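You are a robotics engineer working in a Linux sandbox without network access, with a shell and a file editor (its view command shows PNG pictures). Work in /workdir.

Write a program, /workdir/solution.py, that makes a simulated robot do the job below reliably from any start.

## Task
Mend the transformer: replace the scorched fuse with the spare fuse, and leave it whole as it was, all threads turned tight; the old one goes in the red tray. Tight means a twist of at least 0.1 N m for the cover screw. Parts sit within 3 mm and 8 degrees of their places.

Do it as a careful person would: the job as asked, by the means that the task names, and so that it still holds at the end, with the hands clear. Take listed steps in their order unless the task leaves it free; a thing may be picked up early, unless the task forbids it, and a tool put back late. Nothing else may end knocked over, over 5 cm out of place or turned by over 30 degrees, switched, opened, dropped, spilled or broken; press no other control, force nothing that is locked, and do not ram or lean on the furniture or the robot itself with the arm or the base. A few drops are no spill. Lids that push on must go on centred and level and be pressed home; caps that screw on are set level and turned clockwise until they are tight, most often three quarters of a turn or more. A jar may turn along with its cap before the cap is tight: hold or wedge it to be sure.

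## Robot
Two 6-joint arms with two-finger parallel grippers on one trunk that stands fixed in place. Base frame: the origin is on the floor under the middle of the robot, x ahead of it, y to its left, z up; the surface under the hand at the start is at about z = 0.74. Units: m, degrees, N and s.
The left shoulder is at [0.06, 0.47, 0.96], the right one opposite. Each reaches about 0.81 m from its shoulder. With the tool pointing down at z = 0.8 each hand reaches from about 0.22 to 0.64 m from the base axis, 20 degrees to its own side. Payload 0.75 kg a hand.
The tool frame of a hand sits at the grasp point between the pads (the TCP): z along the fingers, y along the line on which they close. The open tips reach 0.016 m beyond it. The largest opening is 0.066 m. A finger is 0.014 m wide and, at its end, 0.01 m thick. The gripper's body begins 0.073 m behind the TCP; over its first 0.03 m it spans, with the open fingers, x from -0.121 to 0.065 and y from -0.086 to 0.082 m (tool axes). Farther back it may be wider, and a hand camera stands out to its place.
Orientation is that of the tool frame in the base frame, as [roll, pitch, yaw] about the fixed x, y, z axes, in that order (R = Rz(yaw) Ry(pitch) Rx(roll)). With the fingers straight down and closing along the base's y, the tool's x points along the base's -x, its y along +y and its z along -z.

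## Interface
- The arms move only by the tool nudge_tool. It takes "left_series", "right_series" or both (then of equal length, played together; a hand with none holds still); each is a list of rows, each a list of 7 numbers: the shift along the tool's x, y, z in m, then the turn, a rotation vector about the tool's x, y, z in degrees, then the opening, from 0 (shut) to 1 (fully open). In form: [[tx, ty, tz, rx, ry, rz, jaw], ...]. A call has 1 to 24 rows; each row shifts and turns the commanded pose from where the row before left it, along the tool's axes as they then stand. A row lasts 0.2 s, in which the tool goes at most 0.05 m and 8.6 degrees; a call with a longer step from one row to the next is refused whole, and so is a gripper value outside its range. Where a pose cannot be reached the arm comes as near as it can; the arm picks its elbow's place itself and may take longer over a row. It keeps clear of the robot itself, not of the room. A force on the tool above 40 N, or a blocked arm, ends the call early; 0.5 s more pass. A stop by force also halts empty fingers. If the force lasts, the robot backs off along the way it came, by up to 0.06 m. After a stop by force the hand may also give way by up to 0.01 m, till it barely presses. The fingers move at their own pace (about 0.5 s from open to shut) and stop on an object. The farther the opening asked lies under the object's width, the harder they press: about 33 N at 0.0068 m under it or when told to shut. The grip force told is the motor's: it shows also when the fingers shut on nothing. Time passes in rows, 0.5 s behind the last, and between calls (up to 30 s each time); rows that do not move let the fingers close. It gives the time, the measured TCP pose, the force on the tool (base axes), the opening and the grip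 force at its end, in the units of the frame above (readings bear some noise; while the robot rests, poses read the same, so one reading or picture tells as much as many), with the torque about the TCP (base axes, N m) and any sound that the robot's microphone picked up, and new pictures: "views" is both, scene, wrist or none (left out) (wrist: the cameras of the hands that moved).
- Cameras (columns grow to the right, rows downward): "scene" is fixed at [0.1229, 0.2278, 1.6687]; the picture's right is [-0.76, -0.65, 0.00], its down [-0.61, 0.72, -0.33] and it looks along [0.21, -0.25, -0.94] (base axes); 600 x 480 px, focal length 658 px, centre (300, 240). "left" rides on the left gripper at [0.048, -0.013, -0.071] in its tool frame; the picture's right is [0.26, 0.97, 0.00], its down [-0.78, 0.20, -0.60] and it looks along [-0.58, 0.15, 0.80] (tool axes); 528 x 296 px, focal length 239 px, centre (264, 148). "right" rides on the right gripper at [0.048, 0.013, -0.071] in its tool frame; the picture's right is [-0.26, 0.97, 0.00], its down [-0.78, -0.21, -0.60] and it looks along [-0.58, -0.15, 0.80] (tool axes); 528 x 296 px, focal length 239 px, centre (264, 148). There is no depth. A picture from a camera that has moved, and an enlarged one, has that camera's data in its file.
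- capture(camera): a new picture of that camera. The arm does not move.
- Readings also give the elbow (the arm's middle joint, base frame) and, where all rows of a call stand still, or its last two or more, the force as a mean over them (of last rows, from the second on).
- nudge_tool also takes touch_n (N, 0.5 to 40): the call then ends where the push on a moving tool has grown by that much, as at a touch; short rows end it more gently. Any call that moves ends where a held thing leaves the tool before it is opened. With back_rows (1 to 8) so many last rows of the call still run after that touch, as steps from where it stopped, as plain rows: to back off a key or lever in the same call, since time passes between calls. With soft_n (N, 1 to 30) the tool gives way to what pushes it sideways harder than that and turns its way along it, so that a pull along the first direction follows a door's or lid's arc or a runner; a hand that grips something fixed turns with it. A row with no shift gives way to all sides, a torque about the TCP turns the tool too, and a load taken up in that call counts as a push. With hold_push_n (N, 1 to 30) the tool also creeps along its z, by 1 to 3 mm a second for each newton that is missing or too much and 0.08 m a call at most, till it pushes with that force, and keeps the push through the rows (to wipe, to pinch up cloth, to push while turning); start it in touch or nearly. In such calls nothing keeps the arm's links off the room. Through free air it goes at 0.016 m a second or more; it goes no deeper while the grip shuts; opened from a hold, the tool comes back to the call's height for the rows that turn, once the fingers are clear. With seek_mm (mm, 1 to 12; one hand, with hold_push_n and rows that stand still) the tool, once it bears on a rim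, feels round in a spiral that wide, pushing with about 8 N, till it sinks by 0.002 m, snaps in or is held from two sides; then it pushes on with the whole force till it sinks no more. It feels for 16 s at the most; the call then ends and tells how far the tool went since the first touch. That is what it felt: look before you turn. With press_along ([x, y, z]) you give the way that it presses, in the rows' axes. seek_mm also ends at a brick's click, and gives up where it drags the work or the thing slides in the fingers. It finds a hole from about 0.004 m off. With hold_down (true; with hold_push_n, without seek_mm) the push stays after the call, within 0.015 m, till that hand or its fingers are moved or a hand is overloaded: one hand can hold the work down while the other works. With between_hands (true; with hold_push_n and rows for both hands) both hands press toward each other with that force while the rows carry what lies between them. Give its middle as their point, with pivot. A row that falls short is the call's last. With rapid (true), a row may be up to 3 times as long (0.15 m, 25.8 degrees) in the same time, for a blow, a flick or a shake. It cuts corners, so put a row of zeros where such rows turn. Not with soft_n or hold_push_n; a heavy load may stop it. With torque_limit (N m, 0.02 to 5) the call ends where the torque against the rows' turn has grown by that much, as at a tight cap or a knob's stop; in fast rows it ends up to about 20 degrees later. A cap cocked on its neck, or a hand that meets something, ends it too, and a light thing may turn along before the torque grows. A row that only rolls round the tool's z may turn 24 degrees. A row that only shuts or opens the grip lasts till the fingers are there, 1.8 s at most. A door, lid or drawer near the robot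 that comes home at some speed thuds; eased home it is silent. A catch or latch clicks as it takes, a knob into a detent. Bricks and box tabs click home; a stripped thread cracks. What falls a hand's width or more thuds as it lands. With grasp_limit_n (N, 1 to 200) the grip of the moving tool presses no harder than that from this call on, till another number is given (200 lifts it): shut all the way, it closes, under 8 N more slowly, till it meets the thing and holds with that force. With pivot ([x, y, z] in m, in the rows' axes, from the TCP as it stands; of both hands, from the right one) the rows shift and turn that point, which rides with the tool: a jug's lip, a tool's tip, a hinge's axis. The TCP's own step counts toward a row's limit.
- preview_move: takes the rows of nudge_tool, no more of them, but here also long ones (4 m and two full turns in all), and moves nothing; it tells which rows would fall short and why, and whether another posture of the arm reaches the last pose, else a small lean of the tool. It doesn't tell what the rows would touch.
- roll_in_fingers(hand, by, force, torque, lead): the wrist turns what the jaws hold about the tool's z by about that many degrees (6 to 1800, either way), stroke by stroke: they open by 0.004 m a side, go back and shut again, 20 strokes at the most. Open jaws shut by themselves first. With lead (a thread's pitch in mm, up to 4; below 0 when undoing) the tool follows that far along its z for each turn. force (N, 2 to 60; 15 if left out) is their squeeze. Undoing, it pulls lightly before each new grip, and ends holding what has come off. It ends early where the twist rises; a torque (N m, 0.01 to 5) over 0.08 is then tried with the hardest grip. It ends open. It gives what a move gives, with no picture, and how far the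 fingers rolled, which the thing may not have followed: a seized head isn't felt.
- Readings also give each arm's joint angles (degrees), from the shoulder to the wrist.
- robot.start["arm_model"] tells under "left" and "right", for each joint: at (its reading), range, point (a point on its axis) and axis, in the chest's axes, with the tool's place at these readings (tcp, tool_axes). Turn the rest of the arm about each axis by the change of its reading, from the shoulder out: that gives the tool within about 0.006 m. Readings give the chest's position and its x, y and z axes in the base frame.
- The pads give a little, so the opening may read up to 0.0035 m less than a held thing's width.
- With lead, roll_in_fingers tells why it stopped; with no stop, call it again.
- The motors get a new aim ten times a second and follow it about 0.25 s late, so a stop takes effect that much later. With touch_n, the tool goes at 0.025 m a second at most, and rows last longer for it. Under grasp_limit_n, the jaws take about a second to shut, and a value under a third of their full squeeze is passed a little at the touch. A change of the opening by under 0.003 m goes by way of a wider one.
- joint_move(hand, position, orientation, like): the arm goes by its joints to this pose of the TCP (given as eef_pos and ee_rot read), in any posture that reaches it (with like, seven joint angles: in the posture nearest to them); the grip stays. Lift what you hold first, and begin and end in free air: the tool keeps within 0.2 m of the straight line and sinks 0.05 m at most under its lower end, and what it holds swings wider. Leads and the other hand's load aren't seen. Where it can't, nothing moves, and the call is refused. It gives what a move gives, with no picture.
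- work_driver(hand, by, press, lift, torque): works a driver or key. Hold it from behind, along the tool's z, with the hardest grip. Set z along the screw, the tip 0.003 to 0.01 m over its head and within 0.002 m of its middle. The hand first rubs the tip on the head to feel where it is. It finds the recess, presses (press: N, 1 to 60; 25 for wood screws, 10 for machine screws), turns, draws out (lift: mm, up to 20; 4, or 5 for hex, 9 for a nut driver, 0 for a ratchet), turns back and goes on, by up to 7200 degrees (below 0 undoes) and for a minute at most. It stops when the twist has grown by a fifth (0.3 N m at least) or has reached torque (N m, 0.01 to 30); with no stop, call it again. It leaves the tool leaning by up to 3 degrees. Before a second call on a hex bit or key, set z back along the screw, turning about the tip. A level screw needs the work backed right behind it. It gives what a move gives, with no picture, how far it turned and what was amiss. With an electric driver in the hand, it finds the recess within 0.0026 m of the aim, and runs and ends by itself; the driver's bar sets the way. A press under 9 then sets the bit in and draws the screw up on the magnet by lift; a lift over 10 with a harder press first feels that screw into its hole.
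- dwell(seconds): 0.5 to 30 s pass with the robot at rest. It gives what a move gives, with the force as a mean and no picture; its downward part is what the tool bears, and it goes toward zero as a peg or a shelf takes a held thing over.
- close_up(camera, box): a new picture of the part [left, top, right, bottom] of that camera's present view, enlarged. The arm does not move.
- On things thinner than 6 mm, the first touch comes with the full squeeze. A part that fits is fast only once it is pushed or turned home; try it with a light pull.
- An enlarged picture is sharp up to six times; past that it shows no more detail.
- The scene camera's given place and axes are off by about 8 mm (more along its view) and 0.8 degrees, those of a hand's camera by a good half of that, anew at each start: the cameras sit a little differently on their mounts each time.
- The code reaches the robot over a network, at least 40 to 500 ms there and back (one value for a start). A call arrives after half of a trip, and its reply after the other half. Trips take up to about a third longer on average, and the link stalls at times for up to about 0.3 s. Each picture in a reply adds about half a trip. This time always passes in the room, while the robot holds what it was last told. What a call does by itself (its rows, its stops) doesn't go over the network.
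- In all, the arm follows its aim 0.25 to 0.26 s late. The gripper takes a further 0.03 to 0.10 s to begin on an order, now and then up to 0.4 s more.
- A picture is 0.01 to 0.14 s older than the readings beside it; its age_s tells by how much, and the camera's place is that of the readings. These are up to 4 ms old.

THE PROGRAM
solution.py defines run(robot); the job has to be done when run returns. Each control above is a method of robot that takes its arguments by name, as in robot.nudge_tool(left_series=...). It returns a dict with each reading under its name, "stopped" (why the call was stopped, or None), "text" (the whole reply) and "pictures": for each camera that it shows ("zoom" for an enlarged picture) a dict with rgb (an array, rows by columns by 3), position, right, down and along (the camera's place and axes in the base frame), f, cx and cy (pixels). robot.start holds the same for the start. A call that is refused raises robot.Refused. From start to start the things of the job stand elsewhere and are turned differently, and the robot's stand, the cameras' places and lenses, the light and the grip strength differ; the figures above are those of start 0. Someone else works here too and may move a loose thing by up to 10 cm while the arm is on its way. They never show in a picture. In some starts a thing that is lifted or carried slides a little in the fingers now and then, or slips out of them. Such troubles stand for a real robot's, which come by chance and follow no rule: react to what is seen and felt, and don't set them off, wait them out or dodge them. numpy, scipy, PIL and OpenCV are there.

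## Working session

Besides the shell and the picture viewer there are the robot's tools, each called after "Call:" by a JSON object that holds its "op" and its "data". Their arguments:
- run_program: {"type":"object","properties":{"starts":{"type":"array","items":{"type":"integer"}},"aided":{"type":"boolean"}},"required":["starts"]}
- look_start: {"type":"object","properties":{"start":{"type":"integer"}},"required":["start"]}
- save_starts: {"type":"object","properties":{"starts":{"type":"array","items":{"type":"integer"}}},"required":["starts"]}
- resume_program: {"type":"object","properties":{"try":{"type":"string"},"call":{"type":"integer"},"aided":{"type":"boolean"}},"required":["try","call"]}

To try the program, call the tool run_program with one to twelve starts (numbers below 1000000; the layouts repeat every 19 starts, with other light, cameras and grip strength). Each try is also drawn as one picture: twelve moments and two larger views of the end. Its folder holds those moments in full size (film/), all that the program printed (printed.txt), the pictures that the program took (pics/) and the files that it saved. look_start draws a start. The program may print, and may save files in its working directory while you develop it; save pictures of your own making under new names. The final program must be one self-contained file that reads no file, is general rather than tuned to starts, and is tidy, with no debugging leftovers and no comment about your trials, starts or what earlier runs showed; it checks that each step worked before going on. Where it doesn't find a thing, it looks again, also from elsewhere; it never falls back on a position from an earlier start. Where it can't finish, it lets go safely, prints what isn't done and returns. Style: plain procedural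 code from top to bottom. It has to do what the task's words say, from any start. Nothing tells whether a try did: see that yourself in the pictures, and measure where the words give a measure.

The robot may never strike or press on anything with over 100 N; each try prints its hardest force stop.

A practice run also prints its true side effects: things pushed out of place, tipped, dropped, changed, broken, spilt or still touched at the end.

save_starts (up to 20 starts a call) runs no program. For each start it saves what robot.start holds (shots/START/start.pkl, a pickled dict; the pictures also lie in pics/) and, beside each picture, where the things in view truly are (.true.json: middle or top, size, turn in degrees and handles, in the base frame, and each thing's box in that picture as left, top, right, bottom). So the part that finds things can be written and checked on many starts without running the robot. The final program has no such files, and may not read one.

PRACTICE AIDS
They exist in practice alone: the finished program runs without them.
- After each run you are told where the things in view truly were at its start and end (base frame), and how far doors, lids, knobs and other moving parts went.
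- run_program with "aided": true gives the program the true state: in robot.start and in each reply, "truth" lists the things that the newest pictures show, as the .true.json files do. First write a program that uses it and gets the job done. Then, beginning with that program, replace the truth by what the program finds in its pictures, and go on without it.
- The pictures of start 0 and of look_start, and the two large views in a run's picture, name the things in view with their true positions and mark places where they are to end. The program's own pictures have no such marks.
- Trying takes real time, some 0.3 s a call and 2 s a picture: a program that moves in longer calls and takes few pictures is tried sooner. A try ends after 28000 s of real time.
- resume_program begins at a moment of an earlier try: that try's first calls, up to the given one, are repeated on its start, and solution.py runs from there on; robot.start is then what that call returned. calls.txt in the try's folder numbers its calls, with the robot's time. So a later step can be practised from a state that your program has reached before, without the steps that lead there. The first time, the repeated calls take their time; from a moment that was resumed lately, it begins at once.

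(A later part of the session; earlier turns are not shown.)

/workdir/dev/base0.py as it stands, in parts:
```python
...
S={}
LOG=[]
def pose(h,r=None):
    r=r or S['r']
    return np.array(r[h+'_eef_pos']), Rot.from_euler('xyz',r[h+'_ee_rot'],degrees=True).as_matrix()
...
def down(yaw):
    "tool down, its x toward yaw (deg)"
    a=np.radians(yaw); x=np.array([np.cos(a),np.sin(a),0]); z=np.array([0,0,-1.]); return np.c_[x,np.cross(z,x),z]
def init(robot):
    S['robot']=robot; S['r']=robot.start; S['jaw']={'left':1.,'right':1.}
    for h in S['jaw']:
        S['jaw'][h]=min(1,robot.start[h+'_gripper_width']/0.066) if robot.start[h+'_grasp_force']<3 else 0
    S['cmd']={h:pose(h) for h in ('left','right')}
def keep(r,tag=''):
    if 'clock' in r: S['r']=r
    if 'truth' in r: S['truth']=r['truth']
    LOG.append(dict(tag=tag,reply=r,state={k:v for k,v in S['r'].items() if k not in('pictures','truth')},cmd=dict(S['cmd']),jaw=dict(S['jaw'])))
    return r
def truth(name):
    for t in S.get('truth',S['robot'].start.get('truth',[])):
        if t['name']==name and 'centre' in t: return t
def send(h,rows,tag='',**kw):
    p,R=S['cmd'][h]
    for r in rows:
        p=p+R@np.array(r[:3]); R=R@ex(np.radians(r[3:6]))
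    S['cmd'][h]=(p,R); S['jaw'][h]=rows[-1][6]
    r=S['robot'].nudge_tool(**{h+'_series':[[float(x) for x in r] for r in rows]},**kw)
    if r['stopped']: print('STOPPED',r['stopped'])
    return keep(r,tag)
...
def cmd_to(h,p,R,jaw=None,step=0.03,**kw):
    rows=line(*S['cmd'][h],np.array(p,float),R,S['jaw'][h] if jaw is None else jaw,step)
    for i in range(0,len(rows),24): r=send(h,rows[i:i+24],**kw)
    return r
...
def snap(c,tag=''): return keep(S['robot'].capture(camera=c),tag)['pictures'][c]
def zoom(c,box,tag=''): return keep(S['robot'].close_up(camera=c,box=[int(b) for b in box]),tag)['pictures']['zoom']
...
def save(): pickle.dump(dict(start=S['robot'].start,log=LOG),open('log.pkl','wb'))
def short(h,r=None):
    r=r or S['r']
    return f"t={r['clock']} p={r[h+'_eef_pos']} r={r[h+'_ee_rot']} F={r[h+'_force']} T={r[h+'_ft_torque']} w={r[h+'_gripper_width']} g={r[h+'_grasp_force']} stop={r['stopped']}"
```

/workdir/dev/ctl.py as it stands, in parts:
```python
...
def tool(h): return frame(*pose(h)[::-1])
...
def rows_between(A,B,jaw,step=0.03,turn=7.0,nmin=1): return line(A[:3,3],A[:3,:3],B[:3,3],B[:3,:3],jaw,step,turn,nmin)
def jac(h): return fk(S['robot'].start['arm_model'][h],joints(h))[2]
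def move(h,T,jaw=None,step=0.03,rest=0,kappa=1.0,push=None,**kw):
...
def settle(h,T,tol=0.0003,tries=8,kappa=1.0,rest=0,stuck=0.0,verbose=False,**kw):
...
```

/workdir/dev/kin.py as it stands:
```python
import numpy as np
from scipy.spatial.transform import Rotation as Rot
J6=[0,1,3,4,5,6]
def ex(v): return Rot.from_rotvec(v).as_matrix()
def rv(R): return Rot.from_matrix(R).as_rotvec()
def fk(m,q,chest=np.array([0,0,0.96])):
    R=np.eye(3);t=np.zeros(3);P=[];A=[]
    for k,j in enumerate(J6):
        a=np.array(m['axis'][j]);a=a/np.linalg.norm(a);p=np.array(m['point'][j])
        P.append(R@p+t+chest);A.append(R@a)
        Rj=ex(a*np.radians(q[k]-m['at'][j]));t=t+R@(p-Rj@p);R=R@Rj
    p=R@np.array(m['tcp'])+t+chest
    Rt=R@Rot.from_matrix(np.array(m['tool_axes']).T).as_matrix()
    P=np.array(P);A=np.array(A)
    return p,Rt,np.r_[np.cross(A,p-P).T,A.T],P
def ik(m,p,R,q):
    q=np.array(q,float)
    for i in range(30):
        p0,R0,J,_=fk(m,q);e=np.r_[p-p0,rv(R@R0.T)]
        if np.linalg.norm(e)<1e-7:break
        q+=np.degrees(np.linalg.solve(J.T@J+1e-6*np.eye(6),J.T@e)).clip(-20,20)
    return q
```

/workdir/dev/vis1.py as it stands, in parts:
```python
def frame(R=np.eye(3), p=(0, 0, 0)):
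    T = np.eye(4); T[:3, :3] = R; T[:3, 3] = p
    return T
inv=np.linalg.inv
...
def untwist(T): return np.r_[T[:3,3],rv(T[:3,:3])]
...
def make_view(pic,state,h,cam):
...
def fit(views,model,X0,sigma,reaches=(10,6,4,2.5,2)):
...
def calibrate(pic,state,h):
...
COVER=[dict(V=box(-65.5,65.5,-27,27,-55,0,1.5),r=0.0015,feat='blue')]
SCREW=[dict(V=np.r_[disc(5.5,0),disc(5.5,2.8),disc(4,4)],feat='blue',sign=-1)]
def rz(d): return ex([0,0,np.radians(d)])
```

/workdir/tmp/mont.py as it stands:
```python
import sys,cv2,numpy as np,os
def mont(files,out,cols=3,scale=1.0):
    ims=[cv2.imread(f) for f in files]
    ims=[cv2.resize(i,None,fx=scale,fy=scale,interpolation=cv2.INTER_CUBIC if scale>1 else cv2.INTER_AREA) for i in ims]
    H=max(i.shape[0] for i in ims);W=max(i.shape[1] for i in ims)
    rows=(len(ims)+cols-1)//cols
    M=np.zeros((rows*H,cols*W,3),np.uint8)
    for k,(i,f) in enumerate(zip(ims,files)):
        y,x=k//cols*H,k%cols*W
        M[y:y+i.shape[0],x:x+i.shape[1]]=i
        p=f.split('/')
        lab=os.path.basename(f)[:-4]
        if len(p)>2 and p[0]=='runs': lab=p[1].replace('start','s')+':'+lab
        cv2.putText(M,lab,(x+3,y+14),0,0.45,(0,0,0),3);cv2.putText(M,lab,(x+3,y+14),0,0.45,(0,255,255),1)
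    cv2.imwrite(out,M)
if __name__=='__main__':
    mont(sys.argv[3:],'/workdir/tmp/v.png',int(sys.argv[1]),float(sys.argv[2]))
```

```bash
cd /workdir; cat runs/005*/printed.txt
```

```text
    [9.84 1.58 2.71 3.93 0.81 0.72 1.24 2.38 2.35 0.51] [ 1.55 -0.72 -0.47 -0.38  0.19  0.1 ]
    [3.68 3.98 0.48 0.54 0.64 0.97 2.26 1.92 1.97 2.19] [ 1.97  0.95  1.3  -0.03  0.09  0.1 ]
    [4.45 1.26 0.79 0.59 0.35 2.44 2.17 1.16 1.09 2.1 ] [ 1.63  1.12  0.65  0.19 -0.25 -0.1 ]
    [3.76 2.14 1.45 2.72 2.68 0.77 1.57 2.95 1.8  0.86] [-0.76  0.06 -0.48  0.03 -0.09  0.  ]
    [4.2  2.77 2.14 1.42 1.49 1.54 1.4  1.18 1.34 1.45] [-0.87 -1.27 -0.86 -0.28  0.22 -0.2 ]
0 0 0 8.5 [9, 9, 9, 9, 9, 9, 9, 9, 4, 9] [1.72 2.28 2.   0.8  1.6  0.5  1.64 0.37 0.45 1.11]
    [3.89 2.14 0.49 0.35 1.14 1.69 0.45 0.29] [-0.15  0.18  0.13  0.16 -0.16  0.2 ]
    [5.01 1.85 1.25 2.37 1.03 0.61 1.01 0.89 0.62 0.6 ] [ 0.97  0.25  0.2   0.   -0.    0.  ]
    [3.6  2.45 0.84 1.2  1.24 2.77 1.09 0.63 0.93 0.95] [ 0.53  0.62  0.95  0.22 -0.03 -0.2 ]
    [2.68 1.61 0.58 2.59 2.93 0.83 0.34 1.11 1.97 2.79] [ 0.64  0.36  1.02  0.41 -0.29 -0.1 ]
    [4.41 1.17 0.97 1.44 0.4  0.25] [-0.07  0.03 -0.16  0.03  0.22 -0.2 ]
0.7 0 0 8.0 [7, 9, 9, 9, 5, 9, 9, 5, 9, 9] [0.24 1.   0.94 0.9  0.11 0.9  0.63 0.6  2.04 0.67]
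    [3.87 1.91 0.48 1.23 2.08 1.37 0.23] [-0.35 -0.32 -0.77  0.09 -0.28 -0.2 ]
    [4.59 2.19 1.18 0.82 0.67 1.81 1.19 2.51 1.68 3.4 ] [-0.43 -0.45 -1.9  -0.09  0.28 -0.  ]
    [3.19 0.84 1.05 0.97 0.7  0.38 0.87 1.21 1.14 0.95] [-0.17 -1.38 -0.15  0.09  0.03 -0.3 ]
    [2.72 1.91 1.51 0.34 0.58 1.54 1.53 1.12 1.09 1.42] [-2.46 -1.54 -0.88 -0.15  0.47  0.1 ]
    [5.96 0.98 1.53 2.11 1.26 1.75 2.45 1.36 1.33 2.63] [-1.77  0.03 -0.56  0.06 -0.19  0.1 ]
1 0 0.12 8.4 [6, 9, 9, 9, 9, 9, 6, 9, 9, 9] [0.61 1.14 1.39 2.93 1.79 0.91 0.1  0.48 2.31 1.54]
    [2.22 0.95 0.5  1.3  0.45 0.76 1.15 0.21] [-0.05  0.18 -0.37 -0.09 -0.03  0.3 ]
    [4.78 2.87 1.52 1.13 1.77 0.96 0.85 0.67 1.44 1.77] [ 0.87 -0.35 -0.7   0.34 -0.41 -0.1 ]
    [3.77 1.61 3.17 1.38 1.09 0.29] [-0.27 -0.38 -0.65  0.19 -0.25 -0.4 ]
    [2.7  2.25 0.59 0.41 0.99 1.38 1.26 0.8  1.5  1.7 ] [-0.56  0.06  0.92  0.06 -0.19  0.2 ]
    [4.64 1.47 2.22 1.49 0.75 1.1  1.16 0.81 1.12 0.5 ] [ 0.13  0.23 -0.76 -0.16  0.16 -0.2 ]
1 2 0.12 8.4 [7, 9, 5, 9, 9, 9, 9, 9, 9, 9] [0.26 1.   0.57 0.73 0.47 0.34 1.53 0.22 2.11 0.97]
    [2.75 3.8  0.53 0.91 0.77 0.63 0.5  0.7  0.63 1.03] [-1.15 -0.82 -1.47 -0.06  0.19 -0.1 ]
    [4.75 1.03 0.51 0.26] [ 0.17 -0.05  0.6  -0.09 -0.03  0.  ]
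    [2.81 2.76 0.99 1.44 2.01 1.01 0.51 0.46 0.49 0.93] [ 0.43  0.32  0.65  0.13 -0.06 -0.4 ]
    [2.62 0.85 1.38 1.42 1.59 0.53 1.24 1.41 0.69 0.45] [ 1.34  0.26  0.12 -0.    0.   -0.1 ]
    [4.25 1.48 1.76 0.31 0.84 1.14 0.85 0.37 0.62 0.55] [ 0.73  0.83  0.14  0.22 -0.35  0.  ]
0.7 3 0.1 7.5 [9, 3, 9, 9, 9, 2, 9, 9, 7, 9] [1.59 0.35 0.62 1.37 1.11 0.28 0.71 0.25 0.19 1.88]
    [7.7  1.64 1.71 1.84 2.99 1.45 1.57 2.03 1.38 1.44] [ 1.05  1.38  2.53  0.36 -0.16  0.2 ]
    [6.1  4.8  3.83 2.18 2.77 1.51 1.45 0.72 0.58 0.62] [-0.03  0.25 -1.   -0.19  0.3   0.2 ]
    [3.05 2.87 2.11 1.09 1.81 1.72 0.95 1.29 1.67 1.96] [-0.57 -1.08 -3.25  0.05 -0.13  0.  ]
    [3.93 3.79 2.27 1.18 2.13 3.55 2.59 3.36 0.94 1.16] [ 0.54  0.86  1.92  0.05 -0.13  0.  ]
    [4.49 4.47 3.24 1.76 0.89 1.07 1.97 0.76 0.77 0.81] [-0.17 -0.07 -2.36 -0.32  0.25  0.1 ]
0 0 0 8.8 [9, 9, 9, 9, 9, 7, 9, 9, 9, 9] [2.14 0.56 2.04 1.4  1.2  0.25 1.91 1.18 3.66 1.64]
    [1.62 1.94 1.21 1.39 1.44 0.99 1.3  1.65 0.68 0.47] [ 0.35 -0.42 -0.47 -0.05  0.13  0.3 ]
    [4.27 2.25 0.31 0.53 1.06 1.46 0.85 1.08 0.99 0.97] [-0.33 -0.85 -2.1  -0.28  0.34  0.2 ]
    [3.45 1.01 1.16 0.75 0.72 1.24 1.36 0.93 1.42 2.1 ] [-0.37 -0.48  0.75 -0.14  0.17  0.  ]
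    [2.03 1.08 1.97 0.42 0.73 1.25 0.47 0.73 0.64 0.76] [ 0.04  0.56  0.92  0.14 -0.17 -0.1 ]
    [4.24 3.74 0.72 0.85 0.98 0.86 0.71 0.54 1.11 0.31] [ 0.23  0.53 -1.36 -0.09  0.04 -0.  ]
0.7 0 0 7.8 [9, 9, 9, 9, 9, 9, 9, 2, 4, 9] [0.59 1.39 0.72 0.73 0.9  1.92 1.1  0.28 0.19 1.03]
    [2.99 2.37 0.55 0.41 1.04 1.01 0.75 0.79 0.96 0.89] [-1.25 -0.32 -3.37 -0.   -0.   -0.2 ]
    [4.54 1.3  1.03 0.44 0.33 0.33 1.81 0.96 1.38 1.44] [ 0.17  0.65 -0.9  -0.23  0.21  0.  ]
    [3.19 2.22 1.26 0.82 2.04 1.94 2.31 2.5  2.44 0.73] [ 0.13  0.02  0.25 -0.   -0.   -0.1 ]
    [2.52 1.37 0.82 1.17 1.12 0.87 0.47 0.36 0.42 2.08] [ 1.04  0.46 -0.08  0.19 -0.3  -0.1 ]
    [3.98 2.19 1.51 1.74 0.26] [ 0.33  0.03  0.14 -0.18  0.08  0.1 ]
1 0 0.12 8.5 [9, 9, 9, 9, 4, 9, 9, 9, 9, 9] [2.12 0.81 0.18 1.14 0.34 0.56 1.12 1.53 1.96 1.02]
    [3.23 3.7  1.21 0.97 0.99 0.61 0.6  0.29] [ 0.15  0.38  0.53 -0.09  0.04 -0.1 ]
    [5.1  2.26 1.33 1.19 1.24 0.47 0.36 0.77 2.31 0.94] [ 0.67  0.45  1.6  -0.09  0.04 -0.  ]
    [3.1  2.04 0.81 0.23] [-0.27 -0.18 -0.25 -0.09  0.04 -0.1 ]
    [2.52 1.07 2.   1.37 0.99 0.65 0.85 1.02 0.61 0.5 ] [ 0.24  0.76 -0.18 -0.05  0.13  0.1 ]
    [3.68 1.57 1.51 1.54 1.35 0.97 1.08 0.89 0.59 0.8 ] [ 0.23  0.43  0.74 -0.09  0.04  0.1 ]
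1 2 0.12 6.9 [7, 9, 3, 9, 9, 3, 9, 9, 2, 9] [0.49 1.14 0.35 0.81 0.61 0.6  0.31 1.23 0.27 1.04]
    [2.62 1.5  0.88 1.17 1.68 0.8  1.93 1.06 0.19] [ 0.05 -0.02  0.33 -0.1   0.26  0.  ]
    [4.89 3.96 3.74 0.38 0.36 0.34 0.38 0.44 0.44 0.91] [ 1.17  0.75  0.5  -0.04 -0.09 -0.  ]
    [3.76 3.24 0.86 0.8  1.21 2.21 1.25 1.59 1.43 0.92] [-0.37 -0.78 -1.05  0.13  0.05 -0.  ]
    [2.88 1.52 1.89 1.79 1.22 1.48 1.38 1.14 0.21] [ 0.04  0.16 -0.08  0.36 -0.16 -0.  ]
    [4.13 1.93 1.18 0.52 0.33 1.04 0.71 0.53 1.04 1.46] [-0.87 -0.47 -3.46 -0.22 -0.01 -0.  ]
0.7 3 0.1 7.9 [8, 9, 9, 8, 9, 5, 9, 9, 4, 9] [0.17 1.41 1.01 0.17 1.99 0.47 0.8  1.03 0.31 1.4 ]
    [6.05 3.33 3.46 1.39 0.83 0.65 0.74 0.69 1.31 1.41] [ 1.15  0.98  1.53  0.47 -0.38  0.  ]
    [5.46 3.44 1.31 1.69 0.68 0.8  0.71 0.73 0.5  0.52] [-1.13 -0.65 -1.4  -0.21  0.23 -0.1 ]
    [2.68 2.95 0.74 1.78 1.49 0.86 0.71 1.25 1.33 1.15] [-0.47 -0.18  0.85  0.05  0.09 -0.  ]
    [1.94 1.9  1.35 0.93 1.25 1.4  1.94 0.92 0.99 1.  ] [ 0.14 -1.04 -0.68 -0.13  0.18  0.1 ]
    [4.9  5.49 5.95 1.99 2.66 2.94 0.85 0.63 0.67 1.27] [ 0.63 -1.57 -2.86 -0.21  0.23 -0.1 ]
0 0 0 8.9 [9, 9, 9, 9, 9, 9, 9, 8, 9, 9] [1.69 1.48 0.66 1.1  2.21 1.51 1.06 0.18 1.78 0.62]
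    [3.18 2.36 0.54 2.23 1.02 0.37 0.42 0.44 0.44 0.46] [-0.15 -0.12 -0.37 -0.05 -0.09 -0.  ]
    [4.7  3.21 2.25 1.06 1.22 2.09 0.56 0.59 0.58 0.57] [ 0.17 -0.25 -0.2   0.    0.   -0.2 ]
    [3.03 3.28 0.53 0.79 1.17 1.57 0.42 0.57 0.9  1.26] [ 0.13 -0.78 -0.55  0.09 -0.05 -0.  ]
    [2.87 1.09 0.62 0.58 0.95 1.02 1.23 0.36 0.39 1.23] [-0.36 -0.44  0.12  0.04 -0.14  0.1 ]
    [4.69 3.09 2.89 1.19 2.21 1.03 1.58 0.63 0.67 0.89] [-0.57 -0.97 -1.16 -0.16  0.32  0.1 ]
0.7 0 0 9.0 [9, 9, 9, 9, 9, 9, 9, 9, 9, 9] [0.27 0.31 0.84 0.57 1.26 0.25 1.98 0.99 0.56 0.05]
    [3.22 0.39 1.27 1.63 1.06 0.96 0.98 0.98 1.08 1.78] [ 1.15 -0.42  1.43  0.17 -0.1  -0.1 ]
    [4.74 2.39 0.56 2.92 1.54 0.65 0.58 0.55 0.87 1.77] [ 0.67  0.55  1.4   0.14  0.04 -0.  ]
    [3.13 2.15 1.68 0.86 1.16 2.67 2.33 1.28 0.85 1.63] [ 0.53  0.52 -0.45 -0.04  0.14 -0.1 ]
    [3.14 0.92 1.12 0.56 0.42 0.73 0.45 0.61 0.81 1.79] [ 0.24  1.26  2.72  0.35 -0.19  0.1 ]
    [4.66 1.35 1.18 1.72 1.07 2.03 2.32 0.94 1.88 1.22] [-0.97  0.23 -0.66 -0.04  0.14  0.2 ]
1 0 0.12 8.4 [9, 9, 9, 9, 9, 9, 9, 3, 9, 9] [1.42 1.11 0.77 1.87 1.05 1.63 0.5  0.35 0.43 2.21]
    [5.15 1.35 0.58 2.09 0.75 0.47 0.47 1.04 0.85 0.83] [ 0.45  0.18  0.73 -0.09  0.05  0.3 ]
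    [4.95 1.04 1.59 0.71 0.76 0.9  0.94 1.07 1.4  0.56] [ 0.57 -0.15  0.4  -0.09  0.05 -0.1 ]
    [3.23 0.95 0.62 1.02 1.33 1.97 1.76 0.25] [ 0.13  0.32 -0.45 -0.21  0.23  0.1 ]
    [2.87 2.75 3.19 1.15 1.47 0.85 0.98 1.32 1.03 1.08] [ 0.64  0.56  0.32 -0.09  0.05 -0.  ]
    [4.01 1.73 2.26 1.58 1.31 1.16 1.32 0.94 0.9  1.19] [-0.47  0.23  0.14 -0.05 -0.09  0.1 ]
1 2 0.12 8.1 [9, 9, 7, 9, 9, 9, 9, 9, 9, 2] [0.6  0.62 0.41 0.87 0.53 0.13 1.53 1.56 1.06 0.38]
    [3.44 1.57 0.34 0.42 0.31 0.22] [ 0.15 -0.02  0.13 -0.09  0.05 -0.1 ]
    [4.76 2.07 0.7  1.08 1.16 2.05 1.88 1.02 0.95 0.8 ] [ 0.17 -0.35 -0.2  -0.09  0.05 -0.1 ]
    [3.05 1.93 1.4  0.67 1.36 1.62 0.8  0.61 1.19 1.39] [-0.87  0.82  0.55  0.09 -0.05 -0.2 ]
    [2.26 0.93 1.49 0.97 0.85 2.22 1.7  0.7  0.45 0.7 ] [ 0.14 -0.84 -1.68  0.05  0.09 -0.1 ]
    [4.48 1.8  0.5  0.96 1.17 1.19 2.07 0.46 0.32 1.27] [ 0.73  0.83  1.24 -0.05 -0.09  0.2 ]
0.7 3 0.1 8.4 [5, 9, 9, 9, 9, 9, 9, 9, 9, 7] [0.16 0.4  1.23 1.19 1.27 0.62 1.11 1.12 0.67 0.35]
```

```bash
cd /workdir; cat > dev/a6.py <<'E'
import pickle,sys,cv2
sys.path.insert(0,'dev')
from kin import *
np.set_printoptions(precision=2,suppress=True,linewidth=200)
run=sys.argv[1];a,b=int(sys.argv[2]),int(sys.argv[3])
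M=np.full((1350,1800,3),255,np.uint8)
D=pickle.load(open(run+'/log.pkl','rb'));m=D['start']['arm_model']['right']
Q=[];C=[];Q0=[];F=[];P=[];PC=[]
for l in D['log'][-470:][a:b]:
    r=l['state'];q0=np.array(r['right_joint angles'])[J6]
    p=np.array(r['right_eef_pos']);R=Rot.from_euler('xyz',r['right_ee_rot'],degrees=True).as_matrix()
    q=ik(m,p,R,q0);qc=ik(m,*l['cmd']['right'],q0);Q.append(q);C.append(qc);Q0.append(q0);P.append(p);PC.append(l['cmd']['right'][0]);F.append(r['right_force'])
Q,C,Q0,P,PC,F=map(np.array,(Q,C,Q0,P,PC,F))
x=np.linspace(10,1790,len(Q))
def pl(y,o,s,col):
    pts=np.c_[x,o-y*s].astype(np.int32);cv2.polylines(M,[pts],False,col)
    for p in pts: cv2.circle(M,tuple(p),2,col,-1)
for j in range(6):
    mu=Q[:,j].mean();s=[120,45,50,100,70,100][j]
    pl(C[:,j]-mu,75+150*j,s,(0,0,255));pl(Q[:,j]-mu,75+150*j,s,(255,0,0));pl(Q0[:,j]-Q0[:,j].mean(),75+150*j,s,(0,180,0))
for j in range(3):
    mu=P[:,j].mean();s=[12e3,12e3,7e3][j]
    pl(PC[:,j]-mu,975+150*j,s,(0,0,255));pl(P[:,j]-mu,975+150*j,s,(255,0,0))
cv2.imwrite('tmp/v.png',M)
E
python3 dev/a6.py runs/005_start4 0 120
```

```text
(no output)
```

View /workdir/tmp/v.png

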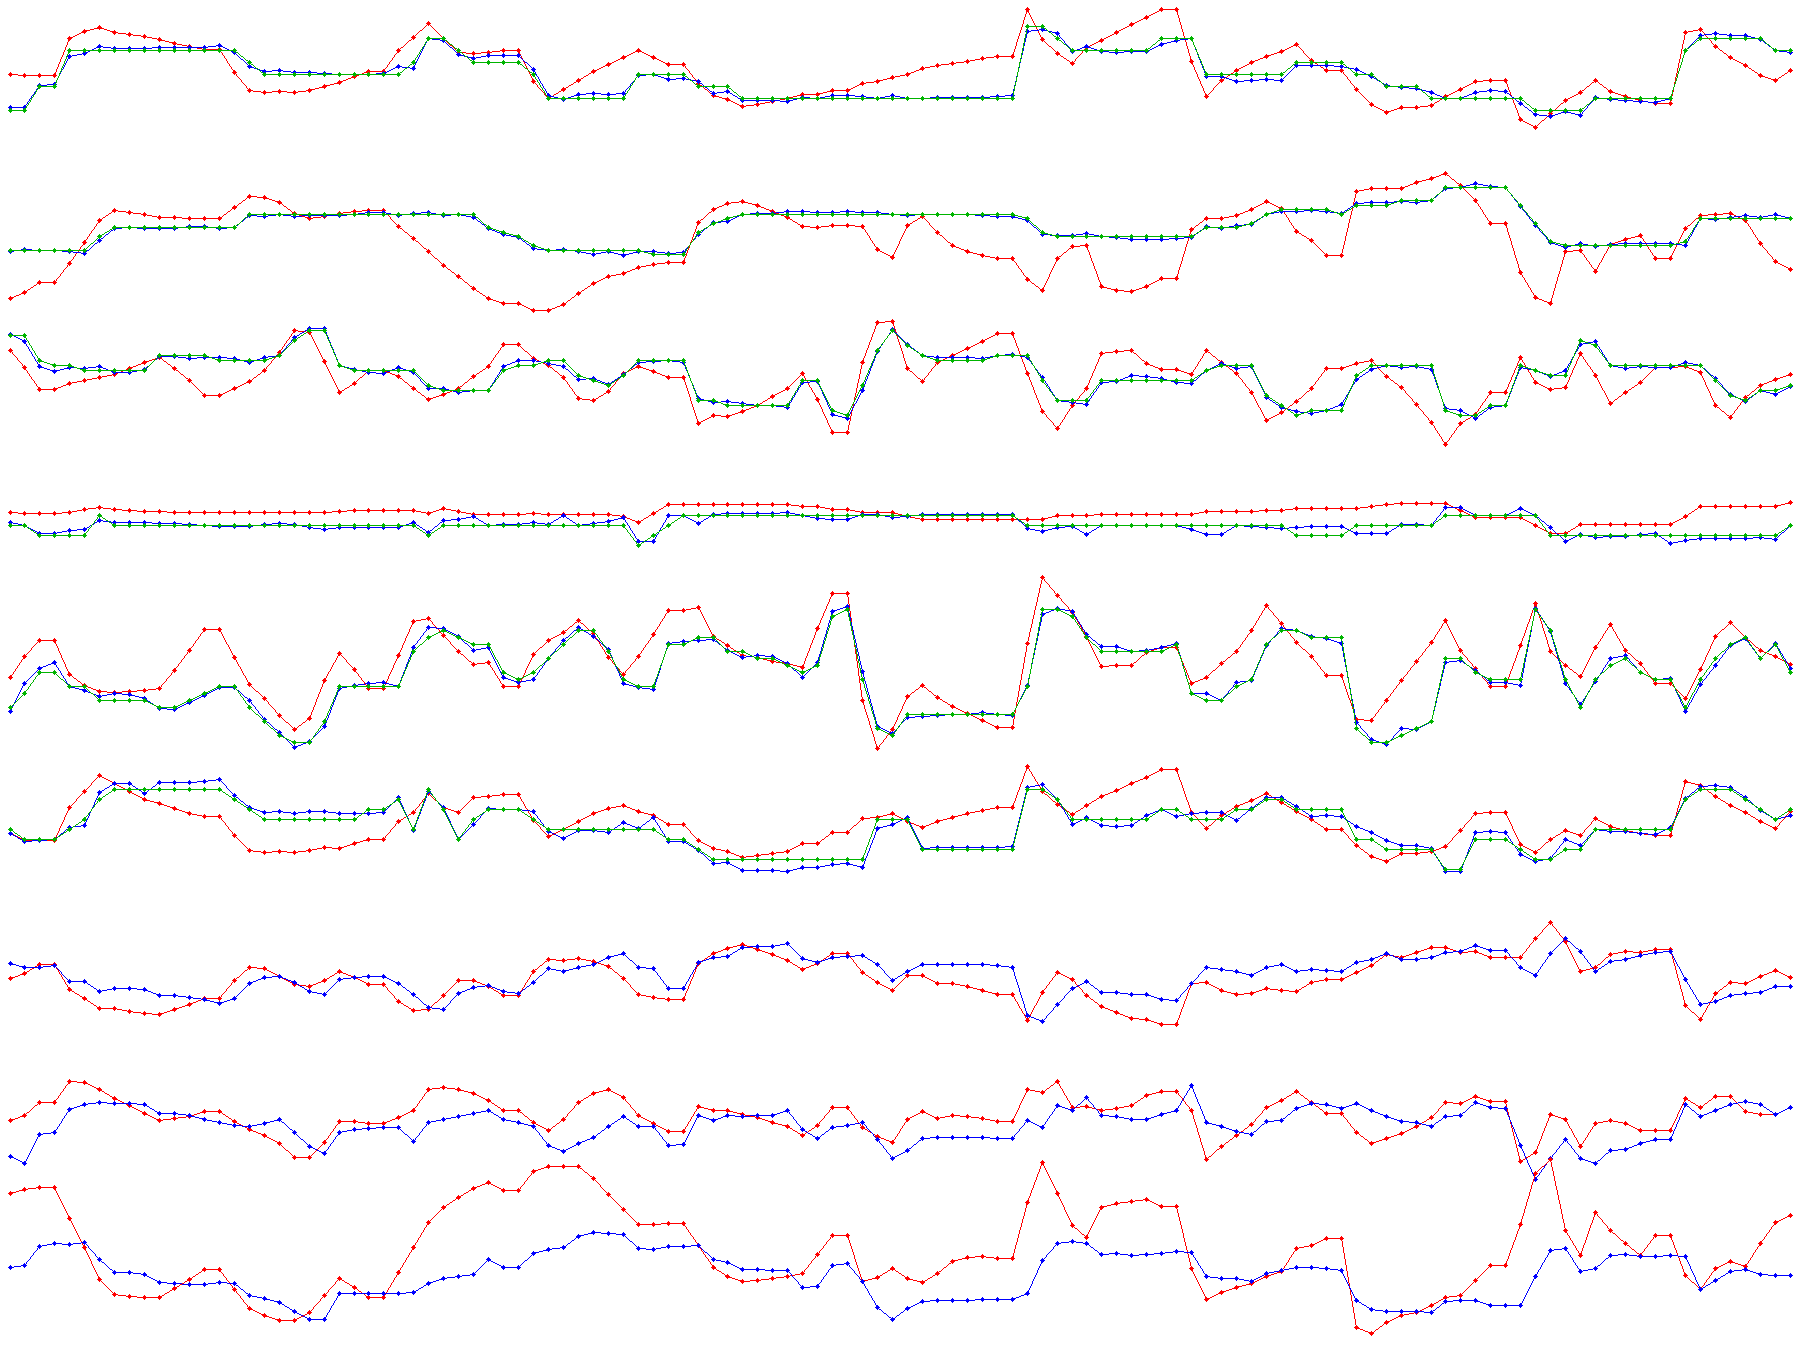

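```bash
cd /workdir; cat >> dev/base0.py <<'E'
def say(*a):
    with open('out.txt','a') as f: print(len(LOG),*a,file=f)
def tail(r): return ' | '.join(l for l in r['text'].split('\n') if not l.startswith(('left','right','chest','clock')))
E
cat > dev/e4.py <<'E'
K=np.array([1e3,1e3,1e3,57.3,57.3,57.3])
def look(h,box=None,tag=''):
    pic=snap(h,tag) if box is None else zoom(h,box,tag)
    return make_view(pic,S['r'],h,S['cam'][h])
def roll(h,**kw):
    r=keep(S['robot'].roll_in_fingers(hand=h,**kw),'roll'); say('roll',kw,short(h),tail(r)); S['jaw'][h]=r[h+'_gripper_width']/0.066 if r[h+'_grasp_force']<3 else 0
    return r
def run(robot):
    init(robot); h='right'
    S['cam']={h:calibrate(robot.start['pictures'][h],robot.start,h)[0] for h in('left','right')}
    c=truth('blue transformer cover'); C=np.array(c['centre'][:2]+[0.8]); yaw=c['yaw']
    p,R=pose('left'); cmd_to('left',[0.3,0.3,1.05],R)
    cmd_to(h,[C[0],C[1],1.05],down(yaw))
    X=frame(rz(yaw),C)
    move(h,X@frame(down(0),[0,0,0.07]),jaw=0.33,rest=2)
    X,cov,q,n=fit([look(h)],COVER+SCREW,X,[0.02]*3+[0.06]*3,(40,30,20,12,8,5,3,2,2))
    for z in (0.04,0.028,0.024):
        G=frame(down(0),[-0.002,0,z])
        settle(h,X@G,tol=0.0007,tries=4,kappa=0.7,rest=2)
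        X,cov,q,n=fit([look(h)],COVER+SCREW,X,[0.003]*3+[0.01]*3)
        say(z,q,untwist(inv(G)@inv(X)@tool(h))*K,short(h))
    G=frame(down(0),[-0.002,0,0.016])
    move(h,X@G,rest=2)
    X,cov,q,n=fit([look(h)],COVER+SCREW,X,[0.003]*3+[0.01]*3)
    say(q,untwist(inv(G)@inv(X)@tool(h))*K,short(h))
    zoom(h,[200,55,332,145])
    r=roll(h,by=-360,lead=-1,force=35); zoom(h,[200,55,332,145]); say(truth('cover screw'),truth('transformer base'))
    for i in range(4):
        r=roll(h,by=-1080,lead=-1,force=20); zoom(h,[200,55,332,145]); say(truth('cover screw'),truth('transformer base'))
        if r[h+'_grasp_force']>3: break
    save()
E
cat dev/base0.py dev/kin.py dev/vis1.py dev/ctl.py dev/e4.py > solution.py
```

```text
(no output)
```

Call:
{"op": "run_program", "data": {"starts": [4], "aided": true}}

```text
start 4: the program ran to its end; ended at 59 s after 26 calls; force stops 0; side effects: trafo screw is still touched; picture: runs/006_start4/film.png
truly, at the start (base frame, m): transformer base middle [0.333, -0.075, 0.768], turned -119.0 degrees; blue transformer cover middle [0.34, -0.063, 0.772], turned -119.0 degrees; spare fuse middle [0.277, 0.166, 0.764], turned -92.0 degrees; cover screw middle [0.34, -0.063, 0.796], turned -119.0 degrees; red tray top [0.44, 0.13, 0.744], turned -90.0 degrees; wooden fuse rest middle [0.277, 0.148, 0.751], turned -92.0 degrees; orange screwdriver middle [0.452, -0.318, 0.85], turned -123.0 degrees; red tray middle [0.44, 0.13, 0.752], turned -90.0 degrees; wooden tool stand middle [0.455, -0.314, 0.773], turned -117.0 degrees
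truly, at the end (base frame, m): transformer base middle [0.333, -0.075, 0.768], turned -119.0 degrees; blue transformer cover middle [0.34, -0.062, 0.772], turned -119.0 degrees; spare fuse middle [0.277, 0.166, 0.764], turned -92.0 degrees; cover screw middle [0.34, -0.062, 0.796], turned -3.0 degrees; red tray top [0.44, 0.13, 0.744], turned -90.0 degrees; red tray middle [0.44, 0.13, 0.752], turned -90.0 degrees; wooden fuse rest middle [0.277, 0.148, 0.751], turned -92.0 degrees; wooden tool stand middle [0.455, -0.314, 0.773], turned -117.0 degrees; transformer leaflet middle [0.71, -0.021, 0.873], turned -105.0 degrees
```

```bash
cd /workdir; cat runs/006*/out.txt; python3 tmp/mont.py 3 1 $(ls runs/006*/pics/*.png | tail -9)
```

```text
9 0.04 0.9565217391304348 [-1.12  1.64 -0.15  0.09  0.15 -0.07] t=12.4 p=[0.3377, -0.0556, 0.8401] r=[178.2, 2.0, -118.8] F=[4.7, 6.9, -1.8] T=[-0.25, 0.06, 0.04] w=0.022 g=0.1 stop=None
14 0.028 0.9479166666666666 [ 0.04 -0.11  0.21  0.09  0.22 -0.23] t=17.6 p=[0.3383, -0.0575, 0.8278] r=[178.2, 1.8, -118.7] F=[-4.0, -5.7, 0.8] T=[0.02, 0.13, -0.03] w=0.022 g=0.0 stop=None
19 0.024 0.9313725490196079 [ 1.92  1.18  4.31 -0.14 -0.13  0.03] t=22.6 p=[0.3368, -0.0583, 0.82] r=[178.0, 2.1, -119.0] F=[5.7, 9.1, -2.1] T=[-0.26, 0.04, 0.05] w=0.022 g=0.0 stop=None
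21 0.9333333333333333 [-0.11  0.18 -1.18  0.06 -0.    0.31] t=24.1 p=[0.3386, -0.057, 0.8174] r=[178.2, 2.0, -119.3] F=[-7.5, -10.5, 4.8] T=[0.13, -0.03, -0.08] w=0.0219 g=0.0 stop=None
23 roll {'by': -360, 'lead': -1, 'force': 35} t=56.7 p=[0.3375, -0.0576, 0.8218] r=[-178.0, 1.3, -4.3] F=[-3.5, -6.4, 2.1] T=[-0.13, 0.03, 0.03] w=0.0 g=21.8 stop=the grip shut on nothing fingers rolled: -115.0 | strokes: 3 | stopped: the grip shut on nothing
24 {'name': 'cover screw', 'centre': [0.34, -0.062, 0.796], 'size': [0.011, 0.011, 0.016], 'yaw': -3.0, 'tilt': 0, 'foot_top_z': [0.788, 0.804]} {'name': 'transformer base', 'centre': [0.333, -0.075, 0.768], 'size': [0.164, 0.058, 0.057], 'yaw': -119.0, 'tilt': 0, 'foot_top_z': [0.74, 0.797]}
25 roll {'by': -1080, 'lead': -1, 'force': 20} t=58.9 p=[0.3377, -0.0574, 0.8217] r=[-178.0, 1.3, -4.3] F=[-3.3, -4.3, 2.6] T=[-0.13, 0.02, 0.02] w=0.0 g=21.6 stop=the jaws are shut, and hold nothing fingers rolled: 0.0 | strokes: 0 | stopped: the jaws are shut, and hold nothing
26 {'name': 'cover screw', 'centre': [0.34, -0.062, 0.796], 'size': [0.011, 0.011, 0.016], 'yaw': -3.0, 'tilt': 0, 'foot_top_z': [0.788, 0.804]} {'name': 'transformer base', 'centre': [0.333, -0.075, 0.768], 'size': [0.164, 0.058, 0.057], 'yaw': -119.0, 'tilt': 0, 'foot_top_z': [0.74, 0.797]}
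```

View /workdir/tmp/v.png

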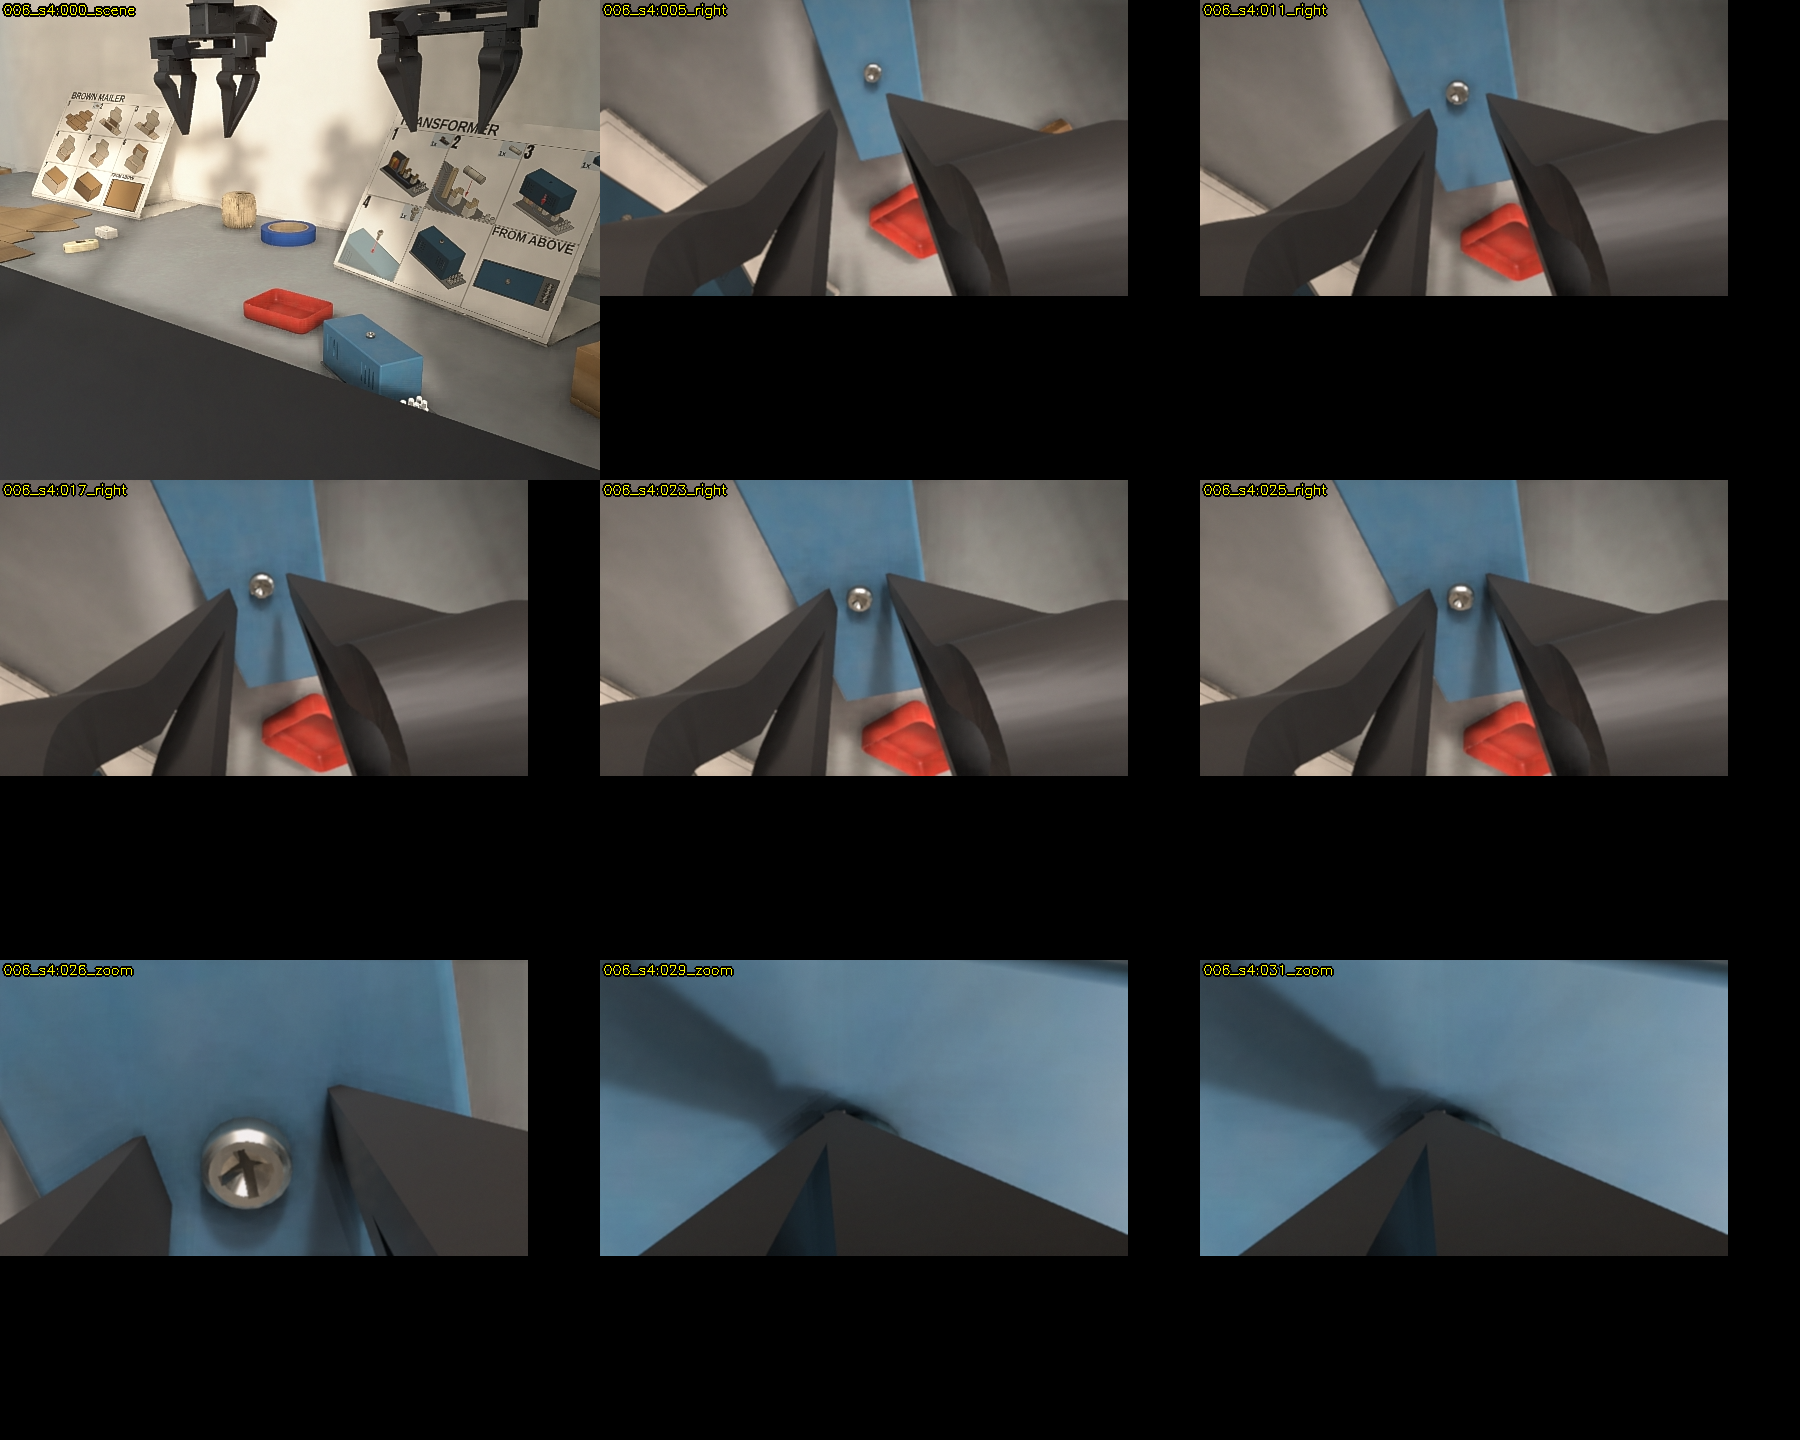

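```bash
cd /workdir; cat > dev/util.py <<'E'
K=np.array([1e3,1e3,1e3,57.3,57.3,57.3])
def look(h,box=None,tag=''):
    pic=snap(h,tag) if box is None else zoom(h,box,tag)
    return make_view(pic,S['r'],h,S['cam'][h])
def roll(h,**kw):
    r=keep(S['robot'].roll_in_fingers(hand=h,**kw),'roll'); say('roll',kw,short(h),tail(r)); S['jaw'][h]=r[h+'_gripper_width']/0.066 if r[h+'_grasp_force']<3 else 0
    return r
def tr(*names):
    out=''
    for n in names:
        for t in S['truth']:
            if n in t['name'] and 'centre' in t: out+=f" [{n} {t['centre']} y{t['yaw']} t{t['tilt']} {t['foot_top_z']}]"
    return out
def mark(name,**kw):
    pickle.dump(dict(S={k:v for k,v in S.items() if k!='robot'},start=S['start'],**kw),open(f'state_{name}.pkl','wb')); say('MARK',name,'call',S.get('n0',0)+len(LOG))
def resume(robot,run,name,n0):
    D=pickle.load(open(f'/workdir/runs/{run}/state_{name}.pkl','rb')); S.update(D['S']); S['robot']=robot; S['r']=robot.start; S['n0']=n0
    return D
def spin(a,j,step=20):
    n=int(np.ceil(abs(a)/step)); return [[0,0,0,0,0,a/n,j]]*n
def grip(j): return [[0,0,0,0,0,0,j]]
E
sed -i "s/S\['robot'\].start\['arm_model'\]/S['start']['arm_model']/" dev/ctl.py
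sed -i "s/S\['robot'\]=robot; S\['r'\]=robot.start;/S['robot']=robot; S['start']=S['r']=robot.start;/" dev/base0.py
cat > dev/e5.py <<'E'
def run(robot):
    init(robot); h='right'
    S['cam']={h:calibrate(robot.start['pictures'][h],robot.start,h)[0] for h in('left','right')}
    c=truth('blue transformer cover'); C=np.array(c['centre'][:2]+[0.8]); yaw=c['yaw']
    p,R=pose('left'); cmd_to('left',[0.3,0.3,1.05],R)
    cmd_to(h,[C[0],C[1],1.05],down(yaw))
    X=frame(rz(yaw),C)
    move(h,X@frame(down(0),[0,0,0.07]),jaw=0.33,rest=2)
    X,cov,q,n=fit([look(h)],COVER+SCREW,X,[0.02]*3+[0.06]*3,(40,30,20,12,8,5,3,2,2))
    for z in (0.04,0.028):
        G=frame(down(0),[-0.001,0,z])
        settle(h,X@G,tol=0.001,tries=3,kappa=0.7,rest=2)
        X,cov,q,n=fit([look(h)],COVER+SCREW,X,[0.003]*3+[0.01]*3)
        say(z,q,untwist(inv(G)@inv(X)@tool(h))*K,short(h))
    G=frame(down(0),[-0.001,0,0.015])
    move(h,X@G,rest=2)
    say(untwist(inv(G)@inv(X)@tool(h))*K,short(h))
    for i in range(22):
        r=send(h,grip(0)*2+spin(-180,0)); say(i,untwist(inv(G)@inv(X)@tool(h))*K,short(h)[-110:],tail(r),tr('screw','base'))
        if i>=4: mark(f's{i}',X=X)
        r=send(h,grip(0.3)+spin(180,0.3)); say('  ',untwist(inv(G)@inv(X)@tool(h))*K,tail(r),tr('cover screw'))
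        if i%2: zoom(h,[200,55,332,145])
    save()
E
cat dev/base0.py dev/kin.py dev/vis1.py dev/ctl.py dev/util.py dev/e5.py > solution.py
```

```text
(no output)
```

Call:
{"op": "run_program", "data": {"starts": [4], "aided": true}}

```text
start 4: the program ran to its end; ended at 145 s after 67 calls; force stops 0; side effects: none; picture: runs/007_start4/film.png
truly, at the start (base frame, m): transformer base middle [0.333, -0.075, 0.768], turned -119.0 degrees; blue transformer cover middle [0.34, -0.063, 0.772], turned -119.0 degrees; spare fuse middle [0.277, 0.166, 0.764], turned -92.0 degrees; cover screw middle [0.34, -0.063, 0.796], turned -119.0 degrees; red tray top [0.44, 0.13, 0.744], turned -90.0 degrees; wooden fuse rest middle [0.277, 0.148, 0.751], turned -92.0 degrees; orange screwdriver middle [0.452, -0.318, 0.85], turned -123.0 degrees; red tray middle [0.44, 0.13, 0.752], turned -90.0 degrees; wooden tool stand middle [0.455, -0.314, 0.773], turned -117.0 degrees
truly, at the end (base frame, m): transformer base middle [0.311, -0.083, 0.768], turned -122.0 degrees; blue transformer cover middle [0.319, -0.07, 0.772], turned -122.0 degrees; spare fuse middle [0.277, 0.166, 0.764], turned -92.0 degrees; cover screw middle [0.319, -0.071, 0.798], turned 166.0 degrees; red tray top [0.44, 0.13, 0.744], turned -90.0 degrees; red tray middle [0.44, 0.13, 0.752], turned -90.0 degrees; wooden fuse rest middle [0.277, 0.148, 0.751], turned -92.0 degrees; wooden tool stand middle [0.455, -0.314, 0.773], turned -117.0 degrees; transformer leaflet middle [0.71, -0.021, 0.873], turned -105.0 degrees
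STOPPED stopped in row 6 (right hand): the held thing left the tool; the commanded pose is now the measured one
```

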